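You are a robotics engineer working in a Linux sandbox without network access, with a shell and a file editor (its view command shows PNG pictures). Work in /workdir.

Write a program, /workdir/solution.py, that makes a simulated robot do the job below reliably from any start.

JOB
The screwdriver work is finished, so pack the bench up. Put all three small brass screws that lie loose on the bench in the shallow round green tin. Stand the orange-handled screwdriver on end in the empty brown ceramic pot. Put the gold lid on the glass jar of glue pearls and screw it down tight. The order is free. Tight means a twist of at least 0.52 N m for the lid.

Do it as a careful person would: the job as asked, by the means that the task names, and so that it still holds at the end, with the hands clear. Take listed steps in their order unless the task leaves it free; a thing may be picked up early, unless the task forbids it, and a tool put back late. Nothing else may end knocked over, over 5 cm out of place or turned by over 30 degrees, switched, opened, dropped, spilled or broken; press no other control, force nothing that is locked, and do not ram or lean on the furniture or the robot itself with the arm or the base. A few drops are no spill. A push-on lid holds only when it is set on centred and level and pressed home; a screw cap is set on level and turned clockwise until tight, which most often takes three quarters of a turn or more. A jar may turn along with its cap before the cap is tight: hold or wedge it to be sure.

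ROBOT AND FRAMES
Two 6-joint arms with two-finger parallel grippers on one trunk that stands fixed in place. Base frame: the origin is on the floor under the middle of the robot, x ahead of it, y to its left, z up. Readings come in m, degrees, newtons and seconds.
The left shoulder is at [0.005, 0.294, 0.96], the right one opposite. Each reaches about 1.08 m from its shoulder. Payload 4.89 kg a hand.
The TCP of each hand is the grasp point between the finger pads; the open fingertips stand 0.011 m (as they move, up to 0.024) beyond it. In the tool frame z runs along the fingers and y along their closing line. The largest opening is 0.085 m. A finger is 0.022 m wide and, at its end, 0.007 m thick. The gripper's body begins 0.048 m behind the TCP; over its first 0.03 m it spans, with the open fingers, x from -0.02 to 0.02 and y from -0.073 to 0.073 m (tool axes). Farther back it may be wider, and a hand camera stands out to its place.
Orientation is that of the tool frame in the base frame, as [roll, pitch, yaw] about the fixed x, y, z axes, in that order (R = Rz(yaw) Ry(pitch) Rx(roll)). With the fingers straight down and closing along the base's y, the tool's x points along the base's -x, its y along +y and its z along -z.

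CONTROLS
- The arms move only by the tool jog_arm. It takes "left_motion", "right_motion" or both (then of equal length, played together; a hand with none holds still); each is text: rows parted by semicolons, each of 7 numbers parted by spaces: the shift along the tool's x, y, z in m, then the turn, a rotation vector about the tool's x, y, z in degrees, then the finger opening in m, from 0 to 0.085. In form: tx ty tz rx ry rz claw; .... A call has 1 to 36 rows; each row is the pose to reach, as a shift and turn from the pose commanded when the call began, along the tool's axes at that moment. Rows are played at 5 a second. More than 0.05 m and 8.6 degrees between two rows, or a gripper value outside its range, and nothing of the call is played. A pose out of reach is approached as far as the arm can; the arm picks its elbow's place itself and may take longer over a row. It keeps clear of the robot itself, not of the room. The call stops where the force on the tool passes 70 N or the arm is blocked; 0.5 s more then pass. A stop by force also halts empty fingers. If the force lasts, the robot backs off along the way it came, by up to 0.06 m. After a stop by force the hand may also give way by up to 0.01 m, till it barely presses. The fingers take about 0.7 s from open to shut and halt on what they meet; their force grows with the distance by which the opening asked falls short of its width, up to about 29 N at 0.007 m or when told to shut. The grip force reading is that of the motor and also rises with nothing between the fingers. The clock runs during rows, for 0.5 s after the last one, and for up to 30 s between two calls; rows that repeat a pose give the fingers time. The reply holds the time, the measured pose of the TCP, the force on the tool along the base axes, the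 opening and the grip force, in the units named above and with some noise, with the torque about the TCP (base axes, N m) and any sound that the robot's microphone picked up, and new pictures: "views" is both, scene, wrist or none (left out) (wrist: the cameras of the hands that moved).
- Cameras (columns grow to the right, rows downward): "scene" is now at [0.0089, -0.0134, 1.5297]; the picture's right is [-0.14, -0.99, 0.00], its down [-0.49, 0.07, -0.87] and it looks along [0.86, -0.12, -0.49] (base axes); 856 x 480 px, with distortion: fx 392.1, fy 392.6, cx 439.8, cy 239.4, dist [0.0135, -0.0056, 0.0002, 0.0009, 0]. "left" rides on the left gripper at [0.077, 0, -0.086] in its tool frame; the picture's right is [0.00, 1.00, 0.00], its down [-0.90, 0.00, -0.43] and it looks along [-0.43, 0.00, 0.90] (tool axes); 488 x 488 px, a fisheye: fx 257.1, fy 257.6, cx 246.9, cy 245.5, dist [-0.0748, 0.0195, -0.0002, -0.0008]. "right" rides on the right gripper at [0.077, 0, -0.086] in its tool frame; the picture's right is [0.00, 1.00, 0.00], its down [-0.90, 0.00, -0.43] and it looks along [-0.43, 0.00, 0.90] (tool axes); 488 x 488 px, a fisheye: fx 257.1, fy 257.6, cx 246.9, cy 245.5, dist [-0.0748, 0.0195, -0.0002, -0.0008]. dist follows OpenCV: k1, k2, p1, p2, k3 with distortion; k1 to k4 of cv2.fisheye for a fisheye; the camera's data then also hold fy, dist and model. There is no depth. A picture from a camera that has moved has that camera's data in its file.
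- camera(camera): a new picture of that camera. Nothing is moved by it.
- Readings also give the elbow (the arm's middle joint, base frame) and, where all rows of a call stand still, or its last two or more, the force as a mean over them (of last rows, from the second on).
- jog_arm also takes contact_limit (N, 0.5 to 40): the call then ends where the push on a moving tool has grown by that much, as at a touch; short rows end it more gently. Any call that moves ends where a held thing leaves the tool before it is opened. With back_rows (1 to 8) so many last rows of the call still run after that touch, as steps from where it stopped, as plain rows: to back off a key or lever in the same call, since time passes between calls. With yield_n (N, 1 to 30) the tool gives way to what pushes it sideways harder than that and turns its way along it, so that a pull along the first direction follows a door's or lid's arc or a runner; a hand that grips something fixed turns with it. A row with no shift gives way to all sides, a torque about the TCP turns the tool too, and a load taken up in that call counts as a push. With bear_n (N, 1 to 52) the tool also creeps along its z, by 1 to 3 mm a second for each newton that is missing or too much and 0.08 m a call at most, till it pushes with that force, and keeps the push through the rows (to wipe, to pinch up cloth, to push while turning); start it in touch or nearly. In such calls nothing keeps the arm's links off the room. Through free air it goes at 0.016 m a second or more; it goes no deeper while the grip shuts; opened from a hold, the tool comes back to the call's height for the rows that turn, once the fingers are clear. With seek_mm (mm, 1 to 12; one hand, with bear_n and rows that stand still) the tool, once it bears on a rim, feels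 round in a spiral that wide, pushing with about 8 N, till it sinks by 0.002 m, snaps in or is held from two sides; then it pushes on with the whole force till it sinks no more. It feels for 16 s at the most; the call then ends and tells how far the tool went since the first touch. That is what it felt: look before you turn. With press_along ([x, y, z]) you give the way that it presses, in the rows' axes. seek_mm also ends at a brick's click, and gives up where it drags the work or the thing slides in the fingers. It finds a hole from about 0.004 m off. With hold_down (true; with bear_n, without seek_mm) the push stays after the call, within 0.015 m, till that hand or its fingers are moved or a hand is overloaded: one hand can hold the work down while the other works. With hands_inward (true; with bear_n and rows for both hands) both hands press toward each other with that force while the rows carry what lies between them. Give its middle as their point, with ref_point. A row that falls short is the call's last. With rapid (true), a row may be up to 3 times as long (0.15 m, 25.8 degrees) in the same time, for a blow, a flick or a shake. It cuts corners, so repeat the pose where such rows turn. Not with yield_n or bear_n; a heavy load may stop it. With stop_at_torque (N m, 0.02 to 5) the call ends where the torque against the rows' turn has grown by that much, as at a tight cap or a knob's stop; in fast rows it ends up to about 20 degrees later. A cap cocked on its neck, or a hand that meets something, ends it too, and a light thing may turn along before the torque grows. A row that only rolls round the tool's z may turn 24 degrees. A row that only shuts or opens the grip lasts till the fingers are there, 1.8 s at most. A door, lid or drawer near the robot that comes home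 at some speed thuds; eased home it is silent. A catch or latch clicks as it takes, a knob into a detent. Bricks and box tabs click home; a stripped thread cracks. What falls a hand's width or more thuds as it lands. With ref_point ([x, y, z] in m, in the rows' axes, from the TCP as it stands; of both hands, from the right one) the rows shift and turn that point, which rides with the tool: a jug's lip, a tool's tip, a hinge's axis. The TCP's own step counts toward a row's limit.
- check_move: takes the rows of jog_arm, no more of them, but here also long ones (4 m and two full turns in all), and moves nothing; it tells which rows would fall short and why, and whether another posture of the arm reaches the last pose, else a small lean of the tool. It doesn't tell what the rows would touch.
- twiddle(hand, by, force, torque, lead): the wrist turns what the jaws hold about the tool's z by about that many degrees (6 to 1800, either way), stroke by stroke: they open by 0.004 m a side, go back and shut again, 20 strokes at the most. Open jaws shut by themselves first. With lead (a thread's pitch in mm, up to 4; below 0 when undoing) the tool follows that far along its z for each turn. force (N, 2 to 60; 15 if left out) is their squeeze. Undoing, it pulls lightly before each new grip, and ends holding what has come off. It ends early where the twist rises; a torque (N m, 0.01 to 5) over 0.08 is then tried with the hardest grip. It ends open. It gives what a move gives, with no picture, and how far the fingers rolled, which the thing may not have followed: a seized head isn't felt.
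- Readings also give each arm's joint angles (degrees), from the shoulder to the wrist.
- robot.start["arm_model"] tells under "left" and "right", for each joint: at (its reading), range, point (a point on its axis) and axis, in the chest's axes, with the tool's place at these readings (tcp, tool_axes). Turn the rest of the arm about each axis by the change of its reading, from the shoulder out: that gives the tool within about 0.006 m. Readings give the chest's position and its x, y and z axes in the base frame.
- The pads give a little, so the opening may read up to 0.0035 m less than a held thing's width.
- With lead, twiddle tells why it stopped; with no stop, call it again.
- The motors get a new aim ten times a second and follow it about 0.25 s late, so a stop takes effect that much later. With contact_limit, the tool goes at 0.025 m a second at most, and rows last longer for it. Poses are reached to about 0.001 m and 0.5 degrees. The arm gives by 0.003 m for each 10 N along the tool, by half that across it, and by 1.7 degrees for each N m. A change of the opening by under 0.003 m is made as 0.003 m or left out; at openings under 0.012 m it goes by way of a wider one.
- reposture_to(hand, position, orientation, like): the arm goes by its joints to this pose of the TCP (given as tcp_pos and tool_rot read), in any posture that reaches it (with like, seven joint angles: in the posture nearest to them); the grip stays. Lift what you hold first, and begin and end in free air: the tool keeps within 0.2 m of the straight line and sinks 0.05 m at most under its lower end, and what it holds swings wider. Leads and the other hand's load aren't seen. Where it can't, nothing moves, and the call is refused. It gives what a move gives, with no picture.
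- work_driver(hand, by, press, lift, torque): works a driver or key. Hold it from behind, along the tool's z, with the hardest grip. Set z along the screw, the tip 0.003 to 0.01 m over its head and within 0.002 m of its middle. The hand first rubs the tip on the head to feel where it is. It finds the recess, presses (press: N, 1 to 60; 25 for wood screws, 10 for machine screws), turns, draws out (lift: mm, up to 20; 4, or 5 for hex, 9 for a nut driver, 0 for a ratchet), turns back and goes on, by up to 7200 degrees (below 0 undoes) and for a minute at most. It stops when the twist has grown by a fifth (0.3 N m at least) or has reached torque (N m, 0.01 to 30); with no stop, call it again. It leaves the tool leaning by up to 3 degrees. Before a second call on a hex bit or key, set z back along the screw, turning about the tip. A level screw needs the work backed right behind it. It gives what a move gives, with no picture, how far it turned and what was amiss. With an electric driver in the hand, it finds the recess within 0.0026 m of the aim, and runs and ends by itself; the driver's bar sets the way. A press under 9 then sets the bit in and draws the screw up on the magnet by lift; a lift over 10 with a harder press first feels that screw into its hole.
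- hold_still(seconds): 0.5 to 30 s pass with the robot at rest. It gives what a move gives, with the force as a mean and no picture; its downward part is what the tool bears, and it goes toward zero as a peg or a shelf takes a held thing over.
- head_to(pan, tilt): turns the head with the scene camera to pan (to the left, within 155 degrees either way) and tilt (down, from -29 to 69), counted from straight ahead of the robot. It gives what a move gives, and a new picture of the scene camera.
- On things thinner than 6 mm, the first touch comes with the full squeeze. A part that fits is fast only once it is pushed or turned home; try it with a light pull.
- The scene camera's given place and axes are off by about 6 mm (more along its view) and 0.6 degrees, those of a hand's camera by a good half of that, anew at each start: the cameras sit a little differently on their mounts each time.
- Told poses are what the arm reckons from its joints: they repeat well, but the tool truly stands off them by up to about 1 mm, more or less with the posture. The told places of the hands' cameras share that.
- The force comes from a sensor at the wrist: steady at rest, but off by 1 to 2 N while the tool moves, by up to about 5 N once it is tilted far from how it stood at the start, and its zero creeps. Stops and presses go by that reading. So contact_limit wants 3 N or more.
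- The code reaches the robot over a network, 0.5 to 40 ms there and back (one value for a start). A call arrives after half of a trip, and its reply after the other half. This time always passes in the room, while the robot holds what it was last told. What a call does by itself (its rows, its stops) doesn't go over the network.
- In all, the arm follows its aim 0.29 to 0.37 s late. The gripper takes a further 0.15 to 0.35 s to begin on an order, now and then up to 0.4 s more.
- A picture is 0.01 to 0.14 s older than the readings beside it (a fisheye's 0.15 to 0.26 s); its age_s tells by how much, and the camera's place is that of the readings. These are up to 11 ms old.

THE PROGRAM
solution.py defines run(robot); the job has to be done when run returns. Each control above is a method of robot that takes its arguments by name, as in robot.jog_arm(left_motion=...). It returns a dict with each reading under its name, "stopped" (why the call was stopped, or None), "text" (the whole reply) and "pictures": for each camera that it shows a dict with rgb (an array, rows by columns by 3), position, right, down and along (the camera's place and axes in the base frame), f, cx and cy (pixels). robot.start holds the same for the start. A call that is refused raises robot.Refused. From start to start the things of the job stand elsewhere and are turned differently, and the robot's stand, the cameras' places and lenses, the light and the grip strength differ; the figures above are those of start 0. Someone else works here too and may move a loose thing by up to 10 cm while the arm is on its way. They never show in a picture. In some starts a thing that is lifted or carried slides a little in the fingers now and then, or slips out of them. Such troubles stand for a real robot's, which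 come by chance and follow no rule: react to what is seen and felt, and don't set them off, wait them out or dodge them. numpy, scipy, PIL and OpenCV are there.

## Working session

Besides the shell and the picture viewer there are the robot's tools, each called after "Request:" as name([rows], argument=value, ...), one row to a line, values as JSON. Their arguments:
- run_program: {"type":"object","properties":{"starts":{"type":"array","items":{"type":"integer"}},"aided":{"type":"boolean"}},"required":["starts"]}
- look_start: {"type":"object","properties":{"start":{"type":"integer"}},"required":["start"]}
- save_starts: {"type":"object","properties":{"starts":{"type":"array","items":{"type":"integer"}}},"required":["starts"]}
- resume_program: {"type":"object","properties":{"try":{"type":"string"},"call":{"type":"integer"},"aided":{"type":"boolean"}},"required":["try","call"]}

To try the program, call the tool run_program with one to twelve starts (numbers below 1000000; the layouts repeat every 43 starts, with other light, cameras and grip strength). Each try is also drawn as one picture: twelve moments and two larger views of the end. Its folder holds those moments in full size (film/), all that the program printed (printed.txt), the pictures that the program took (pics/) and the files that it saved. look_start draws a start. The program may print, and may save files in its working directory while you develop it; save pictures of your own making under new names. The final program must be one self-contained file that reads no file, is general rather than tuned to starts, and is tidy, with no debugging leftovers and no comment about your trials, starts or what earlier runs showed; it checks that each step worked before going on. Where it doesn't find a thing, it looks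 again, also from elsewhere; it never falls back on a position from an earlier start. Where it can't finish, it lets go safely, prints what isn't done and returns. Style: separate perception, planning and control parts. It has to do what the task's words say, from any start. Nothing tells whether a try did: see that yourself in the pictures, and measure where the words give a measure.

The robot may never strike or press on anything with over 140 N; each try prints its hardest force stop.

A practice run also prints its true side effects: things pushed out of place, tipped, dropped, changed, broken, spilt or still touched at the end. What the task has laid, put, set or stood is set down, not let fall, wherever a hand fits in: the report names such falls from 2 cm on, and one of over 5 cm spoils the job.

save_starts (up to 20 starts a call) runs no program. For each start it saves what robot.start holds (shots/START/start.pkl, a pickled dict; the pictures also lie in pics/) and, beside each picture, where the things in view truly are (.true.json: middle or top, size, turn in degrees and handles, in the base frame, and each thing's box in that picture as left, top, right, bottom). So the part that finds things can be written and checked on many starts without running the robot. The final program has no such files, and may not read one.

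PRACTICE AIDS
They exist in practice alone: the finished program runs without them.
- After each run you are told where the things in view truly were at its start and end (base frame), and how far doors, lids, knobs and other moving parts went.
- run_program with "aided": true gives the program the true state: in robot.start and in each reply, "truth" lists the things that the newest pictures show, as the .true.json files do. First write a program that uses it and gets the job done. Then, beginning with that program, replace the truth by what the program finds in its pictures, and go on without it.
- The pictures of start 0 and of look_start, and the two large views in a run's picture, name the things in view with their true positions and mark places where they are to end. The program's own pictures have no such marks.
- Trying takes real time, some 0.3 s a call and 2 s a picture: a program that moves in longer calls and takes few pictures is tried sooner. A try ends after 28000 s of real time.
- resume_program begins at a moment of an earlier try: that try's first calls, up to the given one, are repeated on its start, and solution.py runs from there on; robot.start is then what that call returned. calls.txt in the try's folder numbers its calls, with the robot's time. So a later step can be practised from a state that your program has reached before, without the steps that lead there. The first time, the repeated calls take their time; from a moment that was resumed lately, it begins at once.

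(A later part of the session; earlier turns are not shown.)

View /workdir/dev/v.png

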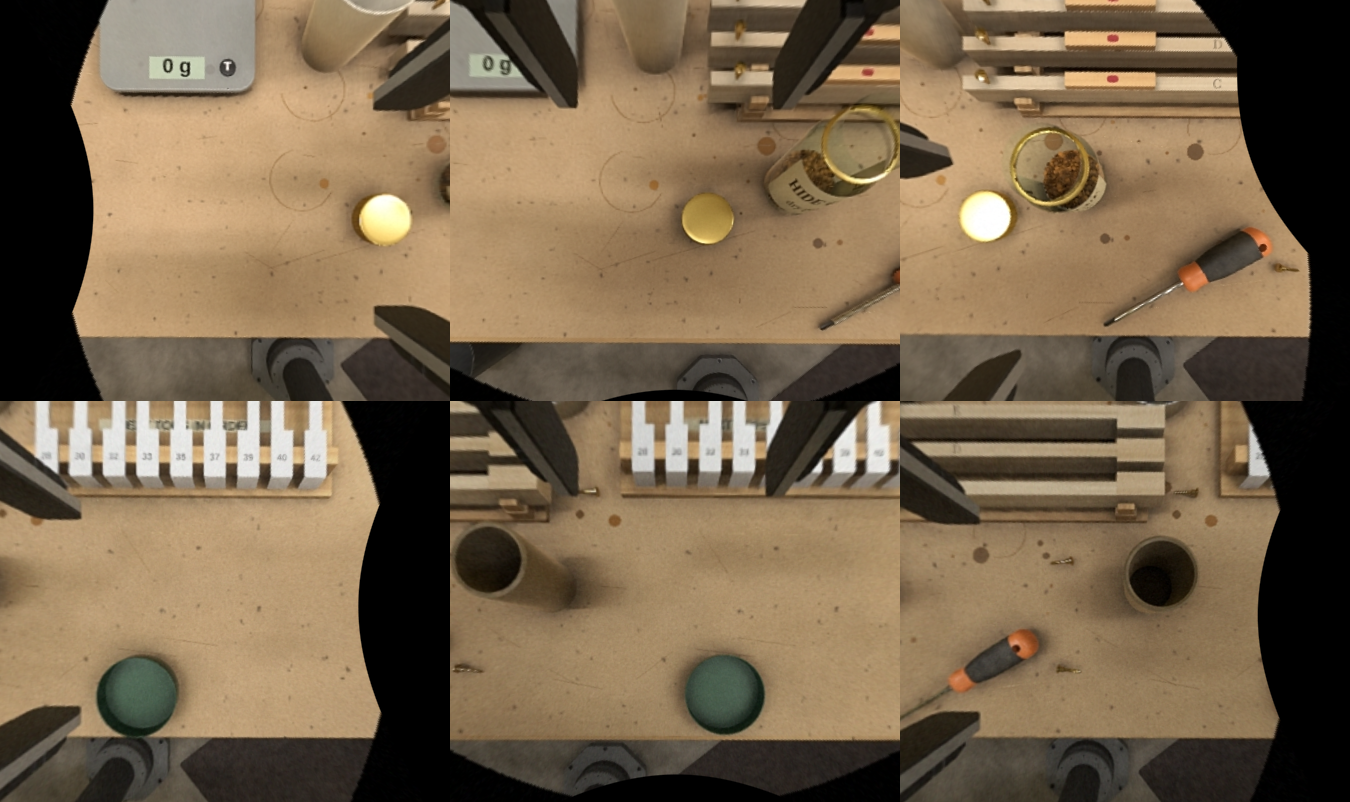

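```bash
cd /workdir && ls . src dev runs && cat src/00_head.py src/10_geometry.py src/30_arm.py src/50_control.py
```

```text
.:
dev
pics
runs
shots
solution.py
src
start0

dev:
collect.py
core.py
data
e1.py
e2.py
e3.py
e4.py
e5.py
kin.pkl
m0.png
m1.png
m2.png
mont.py
montage.py
t1.py
trouble.py
util.py
v.png
v2.png

runs:
003_start0
004_start0
005_start0
006_start0
007_start0
008_start0
009_start0
010_start2
010_start3
011_start0
011_start1
011_start10
011_start11
011_start12
011_start14
011_start15
011_start16
011_start4
011_start5
011_start7
011_start8
012_start17
012_start18
012_start20
012_start21
012_start22
012_start23
012_start25
012_start27
012_start28
012_start29

src:
00_head.py
10_geometry.py
30_arm.py
50_control.py
"""Packs up the bench: screws into the tin, screwdriver into the pot, lid tight on the glue jar.

The file has five parts: geometry, perception (pictures to a model of the bench), planning (that
model to reachable, collision-free poses), control (poses to robot calls) and the job itself.
Lengths are in metres, angles in degrees, positions in the robot's base frame.
"""
import itertools
import math
from dataclasses import dataclass, field, replace

import cv2
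import numpy as np
from scipy import ndimage, optimize
from scipy.spatial.transform import Rotation


# ======================================================================================
# Geometry
# ======================================================================================

FORWARD, LEFT, UP = np.eye(3)


def unit(vector):
    return np.asarray(vector, float) / np.linalg.norm(vector)


def wrap(angle):
    return (angle + 180.0) % 360.0 - 180.0


def direction(heading):
    """Level unit vector(s) at the given heading(s)."""
    angle = np.radians(heading)
    return np.stack([np.cos(angle), np.sin(angle), np.zeros_like(angle)], axis=-1)


def heading_of(vector):
    return math.degrees(math.atan2(vector[1], vector[0]))


def apart(a, b):
    """Level distance between two points."""
    return math.hypot(a[0] - b[0], a[1] - b[1])


def at_height(point, z):
    return np.array([point[0], point[1], z])


def turn(axis, angle):
    return Rotation.from_rotvec(unit(axis) * angle, degrees=True).as_matrix()


def tool_axes(heading, lean=0.0, roll=0.0):
    """Fingers down, closing across `heading`, the camera on the side that faces away from it.

    `lean` swings the fingers toward the heading, `roll` swings them to its left.
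    """
    return Rotation.from_euler("xyz", [180.0 - roll, lean, heading + 180.0], degrees=True).as_matrix()


def make_pose(position, axes):
    pose = np.eye(4)
    pose[:3, :3], pose[:3, 3] = axes, position
    return pose


def pose_holding(point, axes, local):
    """The pose with these axes that brings the tool-frame point `local` to `point`."""
    return make_pose(point - axes @ np.asarray(local, float), axes)


def shifted(pose, shift):
    return make_pose(pose[:3, 3] + shift, pose[:3, :3])


def rolled(pose, angle):
    """The pose turned about its own z: clockwise from above when the fingers point down."""
    return make_pose(pose[:3, 3], pose[:3, :3] @ turn(UP, angle))


def transform(pose, points):
    return np.asarray(points) @ pose[:3, :3].T + pose[:3, 3]


def pose_gap(a, b):
    """Distance and angle between two poses."""
    cosine = (np.trace(a[:3, :3].T @ b[:3, :3]) - 1) / 2
    return np.linalg.norm(b[:3, 3] - a[:3, 3]), math.degrees(math.acos(np.clip(cosine, -1, 1)))


def straight(start, end, step=0.03, swing=6.0):
    """Evenly spaced poses on the straight way from `start` (left out) to `end`."""
    length, angle = pose_gap(start, end)
    count = max(1, math.ceil(length / step), math.ceil(angle / swing))
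    share = np.arange(1, count + 1)[:, None] / count
    rotation = Rotation.from_matrix(start[:3, :3].T @ end[:3, :3]).as_rotvec()
    poses = np.tile(np.eye(4), (count, 1, 1))
    poses[:, :3, :3] = start[:3, :3] @ Rotation.from_rotvec(share * rotation).as_matrix()
    poses[:, :3, 3] = start[:3, 3] + share * (end[:3, 3] - start[:3, 3])
    return poses


def through(stations, step=0.03, swing=6.0):
    """Poses along straight legs between the stations, the first one left out."""
    return np.concatenate([straight(a, b, step, swing) for a, b in zip(stations, stations[1:])])


def balls_along(start, end, radius, count):
    """Rows of (x, y, z, radius) for balls strung from `start` to `end`."""
    return np.column_stack([np.linspace(start, end, count), np.full(count, radius)])


# ======================================================================================
# Planning
# ======================================================================================

OPEN = 0.085
CAMERA_PLACE = np.array([0.077, 0.0, -0.086])
CAMERA_SIGHT = unit([-0.43, 0.0, 0.90])
TURNING_JOINTS = [0, 1, 3, 4, 5, 6]
PARKED = np.array([-48.0, -12.0, 84.0, 72.0, 90.0, -48.0])


def fingertip(opening):
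    """How far the fingertips stand beyond the TCP; they advance as the fingers close."""
    return float(np.interp(opening, [0.015, 0.03, 0.045, 0.058, 0.07, 0.085],
                           [0.0242, 0.0234, 0.0215, 0.0191, 0.0157, 0.0107]))


def finger_balls(opening):
    """The two pads and their backing, as balls in the tool frame."""
    tip, half = fingertip(opening), opening / 2
    parts = []
    for side in (-1, 1):
        pad, back = side * (half + 0.0035), side * (half + 0.007)
        for x in (-0.0075, 0.0, 0.0075):
            parts.append(balls_along([x, pad, tip - 0.0035], [x, pad, tip - 0.012], 0.0037, 2))
        for x in (-0.0045, 0.0045):
            parts.append(balls_along([x, back, tip - 0.012], [x, back, tip - 0.034], 0.007, 4))
    return np.vstack(parts)


def hand_balls(opening):
    """Linkages, body and camera, as balls in the tool frame."""
    tip, half = fingertip(opening), opening / 2
    parts = [balls_along([0, 0, -0.11], [0, 0, -0.20], 0.042, 5),
             balls_along([0.035, 0, -0.105], [0.06, 0, -0.10], 0.013, 2),
             [[0, 0, -0.08, 0.031], [-0.032, 0, -0.095, 0.02], [0.081, 0, -0.096, 0.023]]]
    for side in (-1, 1):
        parts.append([[0, side * 0.02, -0.066, 0.019], [0, side * 0.022, -0.09, 0.023]])
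        for x in (-0.007, 0.007):
            parts.append(balls_along([x, side * (half + 0.02), tip - 0.05],
                                     [x, side * (0.054 + 0.1 * half), -0.074 - 0.3 * half], 0.012, 4))
            parts.append(balls_along([x, side * (half + 0.008), tip - 0.046],
                                     [x, side * 0.02, -0.06], 0.011, 3))
    return np.vstack(parts)


class Arm:
    """Closed-form kinematics of one six-joint arm, for batches of postures or poses."""

    def __init__(self, start, side):
        model, chest = start["arm_model"][side], np.array(start["chest position"])
        point = np.array(model["point"])[TURNING_JOINTS] + chest
        axis = np.array(model["axis"])[TURNING_JOINTS]
        reach = np.array(model["tcp"]) + chest - point[4]
        self.mirror = 1 if side == "left" else -1
        self.base = point[0]
        self.upper = np.linalg.norm(np.cross(point[2] - point[1], axis[1]))
        self.fore = np.linalg.norm(np.cross(point[3] - point[2], axis[1]))
        self.upper_offset = (point[1] - point[0]) @ axis[1]
        self.wrist_offset = (point[4] - point[0]) @ axis[1]
        self.wrist, self.tool = abs(reach @ axis[4]), abs(reach @ axis[5])
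        self.limits = np.array(model["range"])[TURNING_JOINTS]

    def _chain(self, joints):
        angle = np.radians(joints)[..., None]
        out = direction(-self.mirror * joints[..., 0])
        across = np.cross(UP, out)

        def pitched(pitch):
            return out * np.sin(pitch) + UP * np.cos(pitch)

        shoulder, bend, pitch, swing, spin = (angle[..., i, :] for i in range(1, 6))
        elbow = self.base + self.upper * pitched(shoulder)
        first = elbow + self.fore * pitched(shoulder + bend)
        second = first + self.wrist_offset * across
        link = pitched(shoulder + bend - pitch + np.pi / 2)
        third = second + self.wrist * link
        z = -pitched(shoulder + bend - pitch) * np.sin(swing) - self.mirror * across * np.cos(swing)
        x = -link * np.cos(spin) + self.mirror * np.cross(z, link) * np.sin(spin)
        return across, elbow, first, second, third, x, z

    def poses(self, joints):
        *_, third, x, z = self._chain(joints)
        poses = np.zeros(joints.shape[:-1] + (4, 4))
        poses[..., :3, :] = np.stack([x, np.cross(z, x), z, third + self.tool * z], axis=-1)
        poses[..., 3, 3] = 1.0
        return poses

    def link_balls(self, joints):
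        """Centres (..., n, 3) and radii (n,) of balls that cover the links."""
        across, elbow, first, second, third, _, _ = self._chain(joints)
        shoulder, knee = self.base + self.upper_offset * across, elbow + self.upper_offset * across
        centres = [shoulder + (knee - shoulder) * t for t in (0.4, 0.6, 0.8, 1.0)]
        centres += [elbow + (first - elbow) * t for t in np.linspace(0, 1, 8)]
        centres += [(first + second) / 2, second, (second + third) / 2, third]
        radii = [0.06] * 3 + [0.08, 0.08] + [0.05] * 6 + [0.062, 0.048, 0.064, 0.048, 0.064]
        return np.stack(centres, axis=-2), np.array(radii)

    def solve(self, poses, wrist=1):
        """Elbow-up joint angles for the poses, NaN where out of reach; `wrist` -1 flips the wrist."""
        x, z = poses[..., :3, 0], poses[..., :3, 2]
        centre = poses[..., :3, 3] - self.tool * z - self.base

        def dot(a, b):
            return np.sum(a * b, axis=-1)

        with np.errstate(invalid="ignore"):
            heading = np.arctan2(centre[..., 1], centre[..., 0]) - np.arcsin(
                self.wrist_offset / np.hypot(centre[..., 0], centre[..., 1]))
            out = direction(np.degrees(heading))
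            swing = wrist * np.arccos(np.clip(-self.mirror * dot(z, np.cross(UP, out)), -1, 1))
            dip = np.arctan2(-wrist * dot(z, out), -wrist * z[..., 2])
            link = out * np.cos(dip)[..., None] - UP * np.sin(dip)[..., None]
            end = centre - self.wrist * link
            ahead, above = dot(end, out), end[..., 2]
            bend = np.arccos((ahead ** 2 + above ** 2 - self.upper ** 2 - self.fore ** 2)
                             / (2 * self.upper * self.fore))
            shoulder = np.arctan2(ahead, above) - np.arctan2(
                self.fore * np.sin(bend), self.upper + self.fore * np.cos(bend))
            spin = np.arctan2(self.mirror * dot(x, np.cross(z, link)), -dot(x, link))
            joints = np.degrees(np.stack([-self.mirror * heading, shoulder, bend,
                                          shoulder + bend - dip, swing, spin], axis=-1))
            middle = self.limits.mean(axis=1)
            return middle + wrap(joints - middle)

    def slack(self, joints):
        """Degrees left to the nearest joint limit or singular posture; negative if unusable."""
        to_limit = np.minimum(joints - self.limits[:, 0], self.limits[:, 1] - joints).min(axis=-1)
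        to_singular = np.minimum(joints[..., 2] - 8.0, np.abs(joints[..., 4]) - 10.0)
        return np.nan_to_num(np.minimum(to_limit, to_singular) - 4.0, nan=-90.0)


# ======================================================================================
# Control
# ======================================================================================

ROWS_PER_CALL = 36
SHUT = 0.0
TOUCH = 4.0


class Slipped(Trouble):
    """The held thing has left the fingers."""


class Rig:
    """The robot and its latest readings."""

    def __init__(self, robot):
        self.robot = robot
        self.readings = dict(robot.start)

    def call(self, control, **arguments):
        try:
            reply = getattr(self.robot, control)(**arguments)
        except self.robot.Refused as refusal:
            raise Trouble(f"{control} was refused: {refusal}") from refusal
        self.readings.update(reply)
        return reply


class Hand:
    """Moves one arm and its gripper, and reads its sensors."""

    def __init__(self, rig, side):
        self.rig, self.side = rig, side
        self.arm = Arm(rig.robot.start, side)
        self.opening = min(self.width, OPEN)

    def _reading(self, name):
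        return self.rig.readings[f"{self.side}_{name}"]

    @property
    def pose(self):
        axes = Rotation.from_euler("xyz", self._reading("tool_rot"), degrees=True).as_matrix()
        return make_pose(self._reading("tcp_pos"), axes)

    @property
    def joints(self):
        return np.array(self._reading("joint angles"))[TURNING_JOINTS]

    @property
    def width(self):
        return self._reading("width")

    def _jog(self, poses, **options):
        local = np.linalg.inv(self.pose) @ poses
        rows = np.column_stack([local[:, :3, 3],
                                Rotation.from_matrix(local[:, :3, :3]).as_rotvec(degrees=True),
                                np.full(len(poses), self.opening)])
        text = ";".join(" ".join(f"{value:.5f}" for value in row) for row in rows)
        stopped = self.rig.call("jog_arm", **{f"{self.side}_motion": text}, **options)["stopped"]
        if stopped and "left the tool" in stopped:
            raise Slipped("the held thing slipped out of the fingers")
        if stopped and "asked" not in stopped:
            raise Trouble(f"the {self.side} arm was stopped: {stopped}")
        return bool(stopped)

    def follow(self, poses, **options):
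        """Plays the poses and comes to rest; True if a touch or twist that was asked for ended it."""
        poses = np.concatenate([poses, poses[-1:]])
        for part in np.array_split(poses, math.ceil(len(poses) / ROWS_PER_CALL)):
            if self._jog(part, **options):
                return True
        length, angle = pose_gap(self.pose, poses[-1])
        if length > 0.015 or angle > 5.0:
            raise Trouble(f"the {self.side} arm fell short by {length:.3f} m, {angle:.0f} degrees")
        return False

    def move(self, pose, step=0.03):
        self.follow(straight(self.pose, pose, step))

    def feel(self, pose, step=0.002):
        """Goes straight toward the pose; True if it touched something on the way."""
        return self.follow(straight(self.pose, pose, step), contact_limit=TOUCH)

    def set_opening(self, opening):
        self.opening = opening
        self._jog(np.array([self.pose] * 3))
        return self.width
```

```bash
cd /workdir && cat dev/collect.py && cat dev/core.py | head -80 && cat dev/mont.py
```

```text
import pickle
def jpath(arm,q0,q1):
    n=2
    while True:
        T=arm.poses(np.linspace(q0,q1,n+1))
        if all((lambda g:g[0]<0.042 and g[1]<7.5)(pose_gap(a,b)) for a,b in zip(T,T[1:])): return T[1:]
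        n+=1
def run(robot):
    rig=Rig(robot); H={s:Hand(rig,s) for s in ('left','right')}; log=[]
    for h in H.values(): h.follow(jpath(h.arm,h.joints,PARKED))
    r=rig.call('head_to',pan=-5,tilt=38); log.append(('scene',r,None))
    p=r['pictures']['scene']
    xs=np.arange(0.42,0.8,0.002); ys=np.arange(-0.4,0.4,0.01)
    P=np.stack(np.meshgrid(xs,ys,[0.935],indexing='ij'),-1)[:,:,0]-p['position']
    u=(P@p['right'])/(P@p['along'])*p['f']+p['cx']; v=(P@p['down'])/(P@p['along'])*p['fy']+p['cy']
    g=np.median(cv2.remap(p['rgb'].mean(2).astype('f4'),u.astype('f4'),v.astype('f4'),1),axis=1)
    ref=np.median(g[-30:]); edge=xs[np.nonzero(g<0.75*ref)[0].max()]; print('edge',edge)
    for side,views in (('left',((0.38,-90),(0.22,0),(0.04,110))),('right',((-0.54,90),(-0.38,0),(-0.21,90),(-0.04,-110)))):
        h=H[side]
        for y,hd in views:
            for back in np.arange(0,0.3,0.01):
                c=np.array([edge+0.15,y,0.935+0.25]); c[:2]-=back*unit((c-h.arm.base)[:2])
                T=pose_holding(c,tool_axes(hd),CAMERA_PLACE); q=h.arm.solve(T)
                if h.arm.slack(q)>8: break
            h.follow(jpath(h.arm,h.joints,q))
            log.append((side,rig.call('camera',camera=side),h.pose)); print(side,y,back,rig.readings['time'])
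        h.follow(jpath(h.arm,h.joints,PARKED))
    pickle.dump(log,open('log.pkl','wb'))
import math, time, pickle, json
import numpy as np, cv2
from scipy.spatial.transform import Rotation as Rot
UP=np.array([0,0,1.0])
def unit(v): v=np.asarray(v,float); return v/np.linalg.norm(v)
def rpy(a): return Rot.from_euler('xyz',a,degrees=True).as_matrix()
def turn(axis,deg): return Rot.from_rotvec(unit(axis)*math.radians(deg)).as_matrix()
def wrap(a): return (a+180)%360-180
def tool_frame(heading, lean=0.0, roll=0.0):
    """camera on the side opposite to heading; lean tips the fingers toward heading"""
    return turn(UP,heading)@turn([0,1,0],-lean)@turn([1,0,0],roll)@np.diag([-1.,1,-1])
class Kin:
    def __init__(s,start,hand):
        m=start['arm_model'][hand]; idx=[0,1,3,4,5,6]
        pt=np.array(m['point'])[idx]+np.array(start['chest position']); ax=np.array(m['axis'])[idx]
        s.side=1 if hand=='left' else -1
        s.base=pt[0]; n=ax[1]
        flat=lambda v: np.linalg.norm(v-n*(v@n))
        s.upper=flat(pt[2]-pt[1]); s.fore=flat(pt[3]-pt[2])
        s.off=(pt[4]-pt[0])@n
        tcp=np.array(m['tcp'])+np.array(start['chest position'])
        s.link=abs((tcp-pt[4])@ax[4]); s.tool=abs((tcp-pt[4])@ax[5])
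        s.range=np.array(m['range'])[idx]
    def fk(s,q):
        r=np.radians(q); h=-s.side*r[0]
        u=np.array([math.cos(h),math.sin(h),0]); n=np.array([-u[1],u[0],0])
        el=s.base+s.upper*(u*math.sin(r[1])+UP*math.cos(r[1]))
        w1=el+s.fore*(u*math.sin(r[1]+r[2])+UP*math.cos(r[1]+r[2]))
        f=r[1]+r[2]-r[3]
        a=u*math.cos(f)-UP*math.sin(f); d=-u*math.sin(f)-UP*math.cos(f)
        w2=w1+s.off*n; w3=w2+s.link*a
        z=d*math.sin(r[4])-s.side*n*math.cos(r[4])
        t=-s.side*r[5]; b=np.cross(z,-a)
        x=-a*math.cos(t)+b*math.sin(t)
        return w3+s.tool*z, np.column_stack([x,np.cross(z,x),z]), (el,w1,w2,w3,n)
    def ik(s,p,R,flip=1):
        z=R[:,2]; w3=p-s.tool*z-s.base
        rho=math.hypot(w3[0],w3[1])
        if rho<=abs(s.off): return None
        h=math.atan2(w3[1],w3[0])-math.asin(s.off/rho)
        u=np.array([math.cos(h),math.sin(h),0]); n=np.array([-u[1],u[0],0])
        q5=flip*math.acos(np.clip(-s.side*(z@n),-1,1))
        f=math.atan2(-flip*(z@u),-flip*z[2])
        a=u*math.cos(f)-UP*math.sin(f)
        w=w3-s.link*a; wu,wz=w@u,w[2]
        c=(wu*wu+wz*wz-s.upper**2-s.fore**2)/(2*s.upper*s.fore)
        if abs(c)>1: return None
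        q3=math.acos(c); q2=math.atan2(wu,wz)-math.atan2(s.fore*math.sin(q3),s.upper+s.fore*c)
        t=math.atan2(R[:,0]@np.cross(z,-a),-R[:,0]@a)
        q=np.degrees([-s.side*h,q2,q3,q2+q3-f,q5,-s.side*t])
        mid=s.range.mean(1); q=mid+wrap(q-mid)
        return q
def project(p,P):
    P=np.asarray(P,float)-p['position']
    a=P@p['right'];b=P@p['down'];c=P@p['along'];k=p['dist']
    if p['model']=='fisheye':
        r=np.hypot(a,b)+1e-12; t=np.arctan2(r,c); t2=t*t
        d=t*(1+t2*(k[0]+t2*(k[1]+t2*(k[2]+t2*k[3]))))/r
        u,v=a*d,b*d
    else:
        x=a/c;y=b/c;r2=x*x+y*y
        d=1+k[0]*r2+k[1]*r2*r2+k[4]*r2**3
        u=x*d+2*k[2]*x*y+k[3]*(r2+2*x*x); v=y*d+k[2]*(r2+2*y*y)+2*k[3]*x*y
    return np.stack([u*p['f']+p['cx'],v*p['fy']+p['cy']],-1)
class Dev:
    def __init__(s,robot):
        s.r=robot; s.last=robot.start; s.log=[]
        s.kin={h:Kin(robot.start,h) for h in('left','right')} if 'arm_model' in robot.start else pickle.load(open('/workdir/dev/kin.pkl','rb'))
        s.w={h:robot.start[h+'_width'] for h in ('left','right')}
        s.w={h:min(.085,v) for h,v in s.w.items()}
    def pose(s,h): return np.array(s.last[h+'_tcp_pos']), rpy(s.last[h+'_tool_rot'])
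    def q(s,h): return np.array(s.last[h+'_joint angles'])[[0,1,3,4,5,6]]
    def call(s,name,**k):
        r=getattr(s.r,name)(**k)
        if 'left_tcp_pos' in r or 'right_tcp_pos' in r: s.last={**s.last,**r}
        if r.get('stopped'): print('STOP',name,r['stopped'])
        if r.get('pictures'): s.log.append(r)
        return r
    def play(s,h,poses,w=None,**k):
        if w is not None: s.w[h]=w
import sys,cv2,numpy as np
out,cols,scale=sys.argv[1],int(sys.argv[2]),float(sys.argv[3])
ims=[cv2.imread(f) for f in sys.argv[4:]]
ims=[cv2.resize(i,None,fx=scale,fy=scale,interpolation=cv2.INTER_CUBIC if scale>1 else cv2.INTER_AREA) for i in ims]
H=max(i.shape[0] for i in ims);W=max(i.shape[1] for i in ims)
rows=(len(ims)+cols-1)//cols
M=np.zeros((rows*H,cols*W,3),'u1')
for k,(i,f) in enumerate(zip(ims,sys.argv[4:])):
    cv2.putText(i,f.split('/')[-1][:-4],(3,14),0,0.45,(0,255,255),1)
    M[k//cols*H:k//cols*H+i.shape[0],k%cols*W:k%cols*W+i.shape[1]]=i
cv2.imwrite(out,M)
```

View /workdir/start0/pics/000_scene.png

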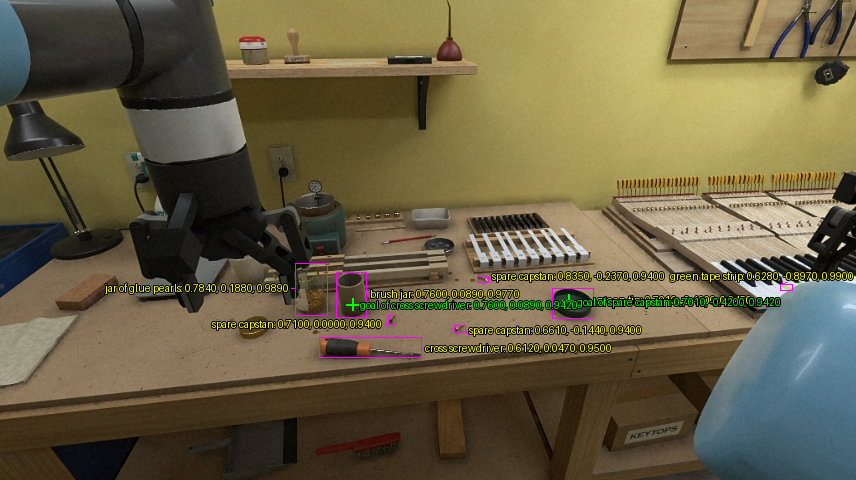

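```bash
cd /workdir && python3 -c "
import pickle,numpy as np,cv2
d=pickle.load(open('dev/data/28.pkl','rb'))
print(d.keys(), d['off'])
for s,p,T in d['views']: print(s,{k:(v.shape if k=='rgb' else v) for k,v in p.items()} if s=='scene' else np.round(p['position'],3))
for t in d['truth']: print(t)
ims=[p['rgb'][...,::-1] for s,p,T in d['views'][1:]]
sc=cv2.resize(d['views'][0][1]['rgb'][...,::-1][:,184:672],(488,488))
M=np.vstack([np.hstack([sc]+ims[:3]),np.hstack(ims[3:])])
cv2.imwrite('dev/v.png',M)
"
```

```text
dict_keys(['views', 'truth', 'off']) [0. 0.]
scene {'position': array([ 0.0046, -0.0081,  1.5158]), 'right': array([-0.0887, -0.9961,  0.    ]), 'down': array([-0.6121,  0.0545, -0.7889]), 'along': array([ 0.7858, -0.07  , -0.6145]), 'f': 376.6, 'cx': 439.8, 'cy': 239.4, 'fy': 377.1, 'dist': array([ 0.0135, -0.0056,  0.0002,  0.0009,  0.    ]), 'model': 'radial', 'age_s': 0.023, 'rgb': (480, 856, 3)}
left [0.814 0.38  1.186]
left [0.775 0.233 1.185]
left [0.815 0.041 1.185]
right [ 0.814 -0.54   1.185]
right [ 0.795 -0.382  1.185]
right [ 0.815 -0.211  1.184]
right [ 0.816 -0.041  1.185]
{'name': 'green tin', 'centre': [0.698, -0.319, 0.945], 'size': [0.088, 0.088, 0.02], 'yaw': 150.0, 'tilt': 0, 'foot_top_z': [0.935, 0.955]}
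{'name': 'spare capstan', 'centre': [0.834, 0.066, 0.94], 'size': [0.029, 0.01, 0.011], 'yaw': -75.0, 'tilt': 0, 'foot_top_z': [0.935, 0.946]}
{'name': 'cross screwdriver', 'centre': [0.653, 0.192, 0.95], 'size': [0.204, 0.034, 0.031], 'yaw': -85.0, 'tilt': 0, 'foot_top_z': [0.935, 0.966], 'handles': [[0.648, 0.248, 0.95]]}
{'name': 'brush jar', 'centre': [0.656, -0.136, 0.977], 'size': [0.06, 0.06, 0.085], 'yaw': -94.0, 'tilt': 0, 'foot_top_z': [0.935, 1.02]}
{'name': 'jar of glue pearls', 'centre': [0.691, -0.005, 0.989], 'size': [0.068, 0.068, 0.108], 'yaw': 108.0, 'tilt': 0, 'foot_top_z': [0.935, 1.043]}
{'name': 'lid', 'centre': [0.77, 0.25, 0.942], 'size': [0.058, 0.057, 0.015], 'yaw': -90.0, 'tilt': 0, 'foot_top_z': [0.935, 0.95]}
{'name': 'mixing cup', 'centre': [0.97, 0.31, 0.978], 'size': [0.078, 0.076, 0.085], 'yaw': -90.0, 'tilt': 0, 'foot_top_z': [0.935, 1.02]}
{'name': 'kitchen scale tare button', 'centre': [0.934, 0.425, 0.954], 'handles': [[0.934, 0.425, 0.956]], 'moves': 'slides', 'axis': [0.0, 0.0, -1.0], 'now': -0.0, 'shut_open': [0.0, 0.002]}
{'name': 'glue pot switch', 'centre': [1.014, 0.133, 0.982], 'handles': [[1.01, 0.133, 0.981]], 'moves': 'turns', 'axis': [0.0, 1.0, 0.0], 'pivot': [1.017, 0.133, 0.983], 'now': -14.0, 'shut_open': [-14.0, 14.0]}
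{'name': 'kitchen scale', 'centre': [1.02, 0.48, 0.944], 'size': [0.17, 0.22, 0.018], 'yaw': -90.0, 'tilt': 0, 'foot_top_z': [0.935, 0.953]}
{'name': 'loose bare key', 'centre': [0.905, 0.027, 0.973], 'size': [0.45, 0.023, 0.037], 'yaw': -90.0, 'tilt': 0, 'foot_top_z': [0.955, 0.992]}
{'name': 'loose bare key', 'centre': [0.938, 0.027, 0.973], 'size': [0.45, 0.023, 0.037], 'yaw': -90.0, 'tilt': 0, 'foot_top_z': [0.955, 0.992]}
{'name': 'electric glue pot', 'centre': [1.107, 0.15, 0.997], 'size': [0.152, 0.185, 0.124], 'yaw': -90.0, 'tilt': 0, 'foot_top_z': [0.935, 1.059]}
{'name': 'key cradle', 'centre': [0.938, 0.015, 0.951], 'size': [0.4, 0.106, 0.032], 'yaw': -90.0, 'tilt': 0, 'foot_top_z': [0.935, 0.967]}
{'name': 'loose bare key', 'centre': [0.971, 0.027, 0.973], 'size': [0.45, 0.023, 0.037], 'yaw': -90.0, 'tilt': 0, 'foot_top_z': [0.955, 0.992]}
{'name': 'glue pot liner', 'centre': [1.125, 0.15, 1.056], 'size': [0.11, 0.107, 0.143], 'yaw': -90.0, 'tilt': 0, 'foot_top_z': [0.985, 1.128]}
{'name': 'spare capstan', 'centre': [1.03, -0.04, 0.94], 'size': [0.029, 0.01, 0.011], 'yaw': 71.0, 'tilt': 0, 'foot_top_z': [0.935, 0.946]}
{'name': 'spare capstan', 'centre': [0.804, -0.144, 0.94], 'size': [0.029, 0.01, 0.011], 'yaw': -119.0, 'tilt': 0, 'foot_top_z': [0.935, 0.946]}
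{'name': 'jacket thermometer needle', 'centre': [1.013, 0.18, 0.983], 'moves': 'turns', 'axis': [1.0, 0.0, 0.0], 'pivot': [1.014, 0.18, 0.983], 'now': 0.0, 'shut_open': [0.0, 270.0]}
{'name': 'white keytop', 'centre': [1.0, -0.475, 0.956], 'size': [0.023, 0.157, 0.022], 'yaw': -90.0, 'tilt': 0, 'foot_top_z': [0.945, 0.967]}
{'name': 'white keytop', 'centre': [1.0, -0.44, 0.956], 'size': [0.023, 0.157, 0.022], 'yaw': -90.0, 'tilt': 0, 'foot_top_z': [0.945, 0.967]}
{'name': 'white keytop', 'centre': [1.0, -0.51, 0.956], 'size': [0.023, 0.157, 0.022], 'yaw': -90.0, 'tilt': 0, 'foot_top_z': [0.945, 0.967]}
{'name': 'white keytop', 'centre': [1.0, -0.405, 0.956], 'size': [0.023, 0.157, 0.022], 'yaw': -90.0, 'tilt': 0, 'foot_top_z': [0.945, 0.967]}
{'name': 'white keytop', 'centre': [1.0, -0.545, 0.956], 'size': [0.023, 0.157, 0.022], 'yaw': -90.0, 'tilt': 0, 'foot_top_z': [0.945, 0.967]}
{'name': 'white keytop', 'centre': [1.0, -0.37, 0.956], 'size': [0.023, 0.157, 0.022], 'yaw': -90.0, 'tilt': 0, 'foot_top_z': [0.945, 0.967]}
{'name': 'keytop rack', 'centre': [0.997, -0.44, 0.95], 'size': [0.34, 0.165, 0.03], 'yaw': -90.0, 'tilt': 0, 'foot_top_z': [0.935, 0.965]}
{'name': 'white keytop', 'centre': [1.0, -0.58, 0.956], 'size': [0.023, 0.157, 0.022], 'yaw': -90.0, 'tilt': 0, 'foot_top_z': [0.945, 0.967]}
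{'name': 'white keytop', 'centre': [1.0, -0.335, 0.956], 'size': [0.023, 0.157, 0.022], 'yaw': -90.0, 'tilt': 0, 'foot_top_z': [0.945, 0.967]}
{'name': 'white keytop', 'centre': [1.0, -0.3, 0.956], 'size': [0.023, 0.157, 0.022], 'yaw': -90.0, 'tilt': 0, 'foot_top_z': [0.945, 0.967]}
{'name': 'key lead', 'centre': [1.027, -0.188, 0.944], 'size': [0.013, 0.013, 0.01], 'yaw': -90.0, 'tilt': 0, 'foot_top_z': [0.939, 0.949]}
{'name': 'key lead', 'centre': [1.032, -0.212, 0.944], 'size': [0.013, 0.013, 0.01], 'yaw': -90.0, 'tilt': 0, 'foot_top_z': [0.939, 0.949]}
{'name': 'key lead', 'centre': [1.045, -0.171, 0.944], 'size': [0.013, 0.013, 0.01], 'yaw': -90.0, 'tilt': 0, 'foot_top_z': [0.939, 0.949]}
{'name': 'tin of key leads', 'centre': [1.05, -0.195, 0.945], 'size': [0.088, 0.088, 0.02], 'yaw': -90.0, 'tilt': 0, 'foot_top_z': [0.935, 0.955]}
```

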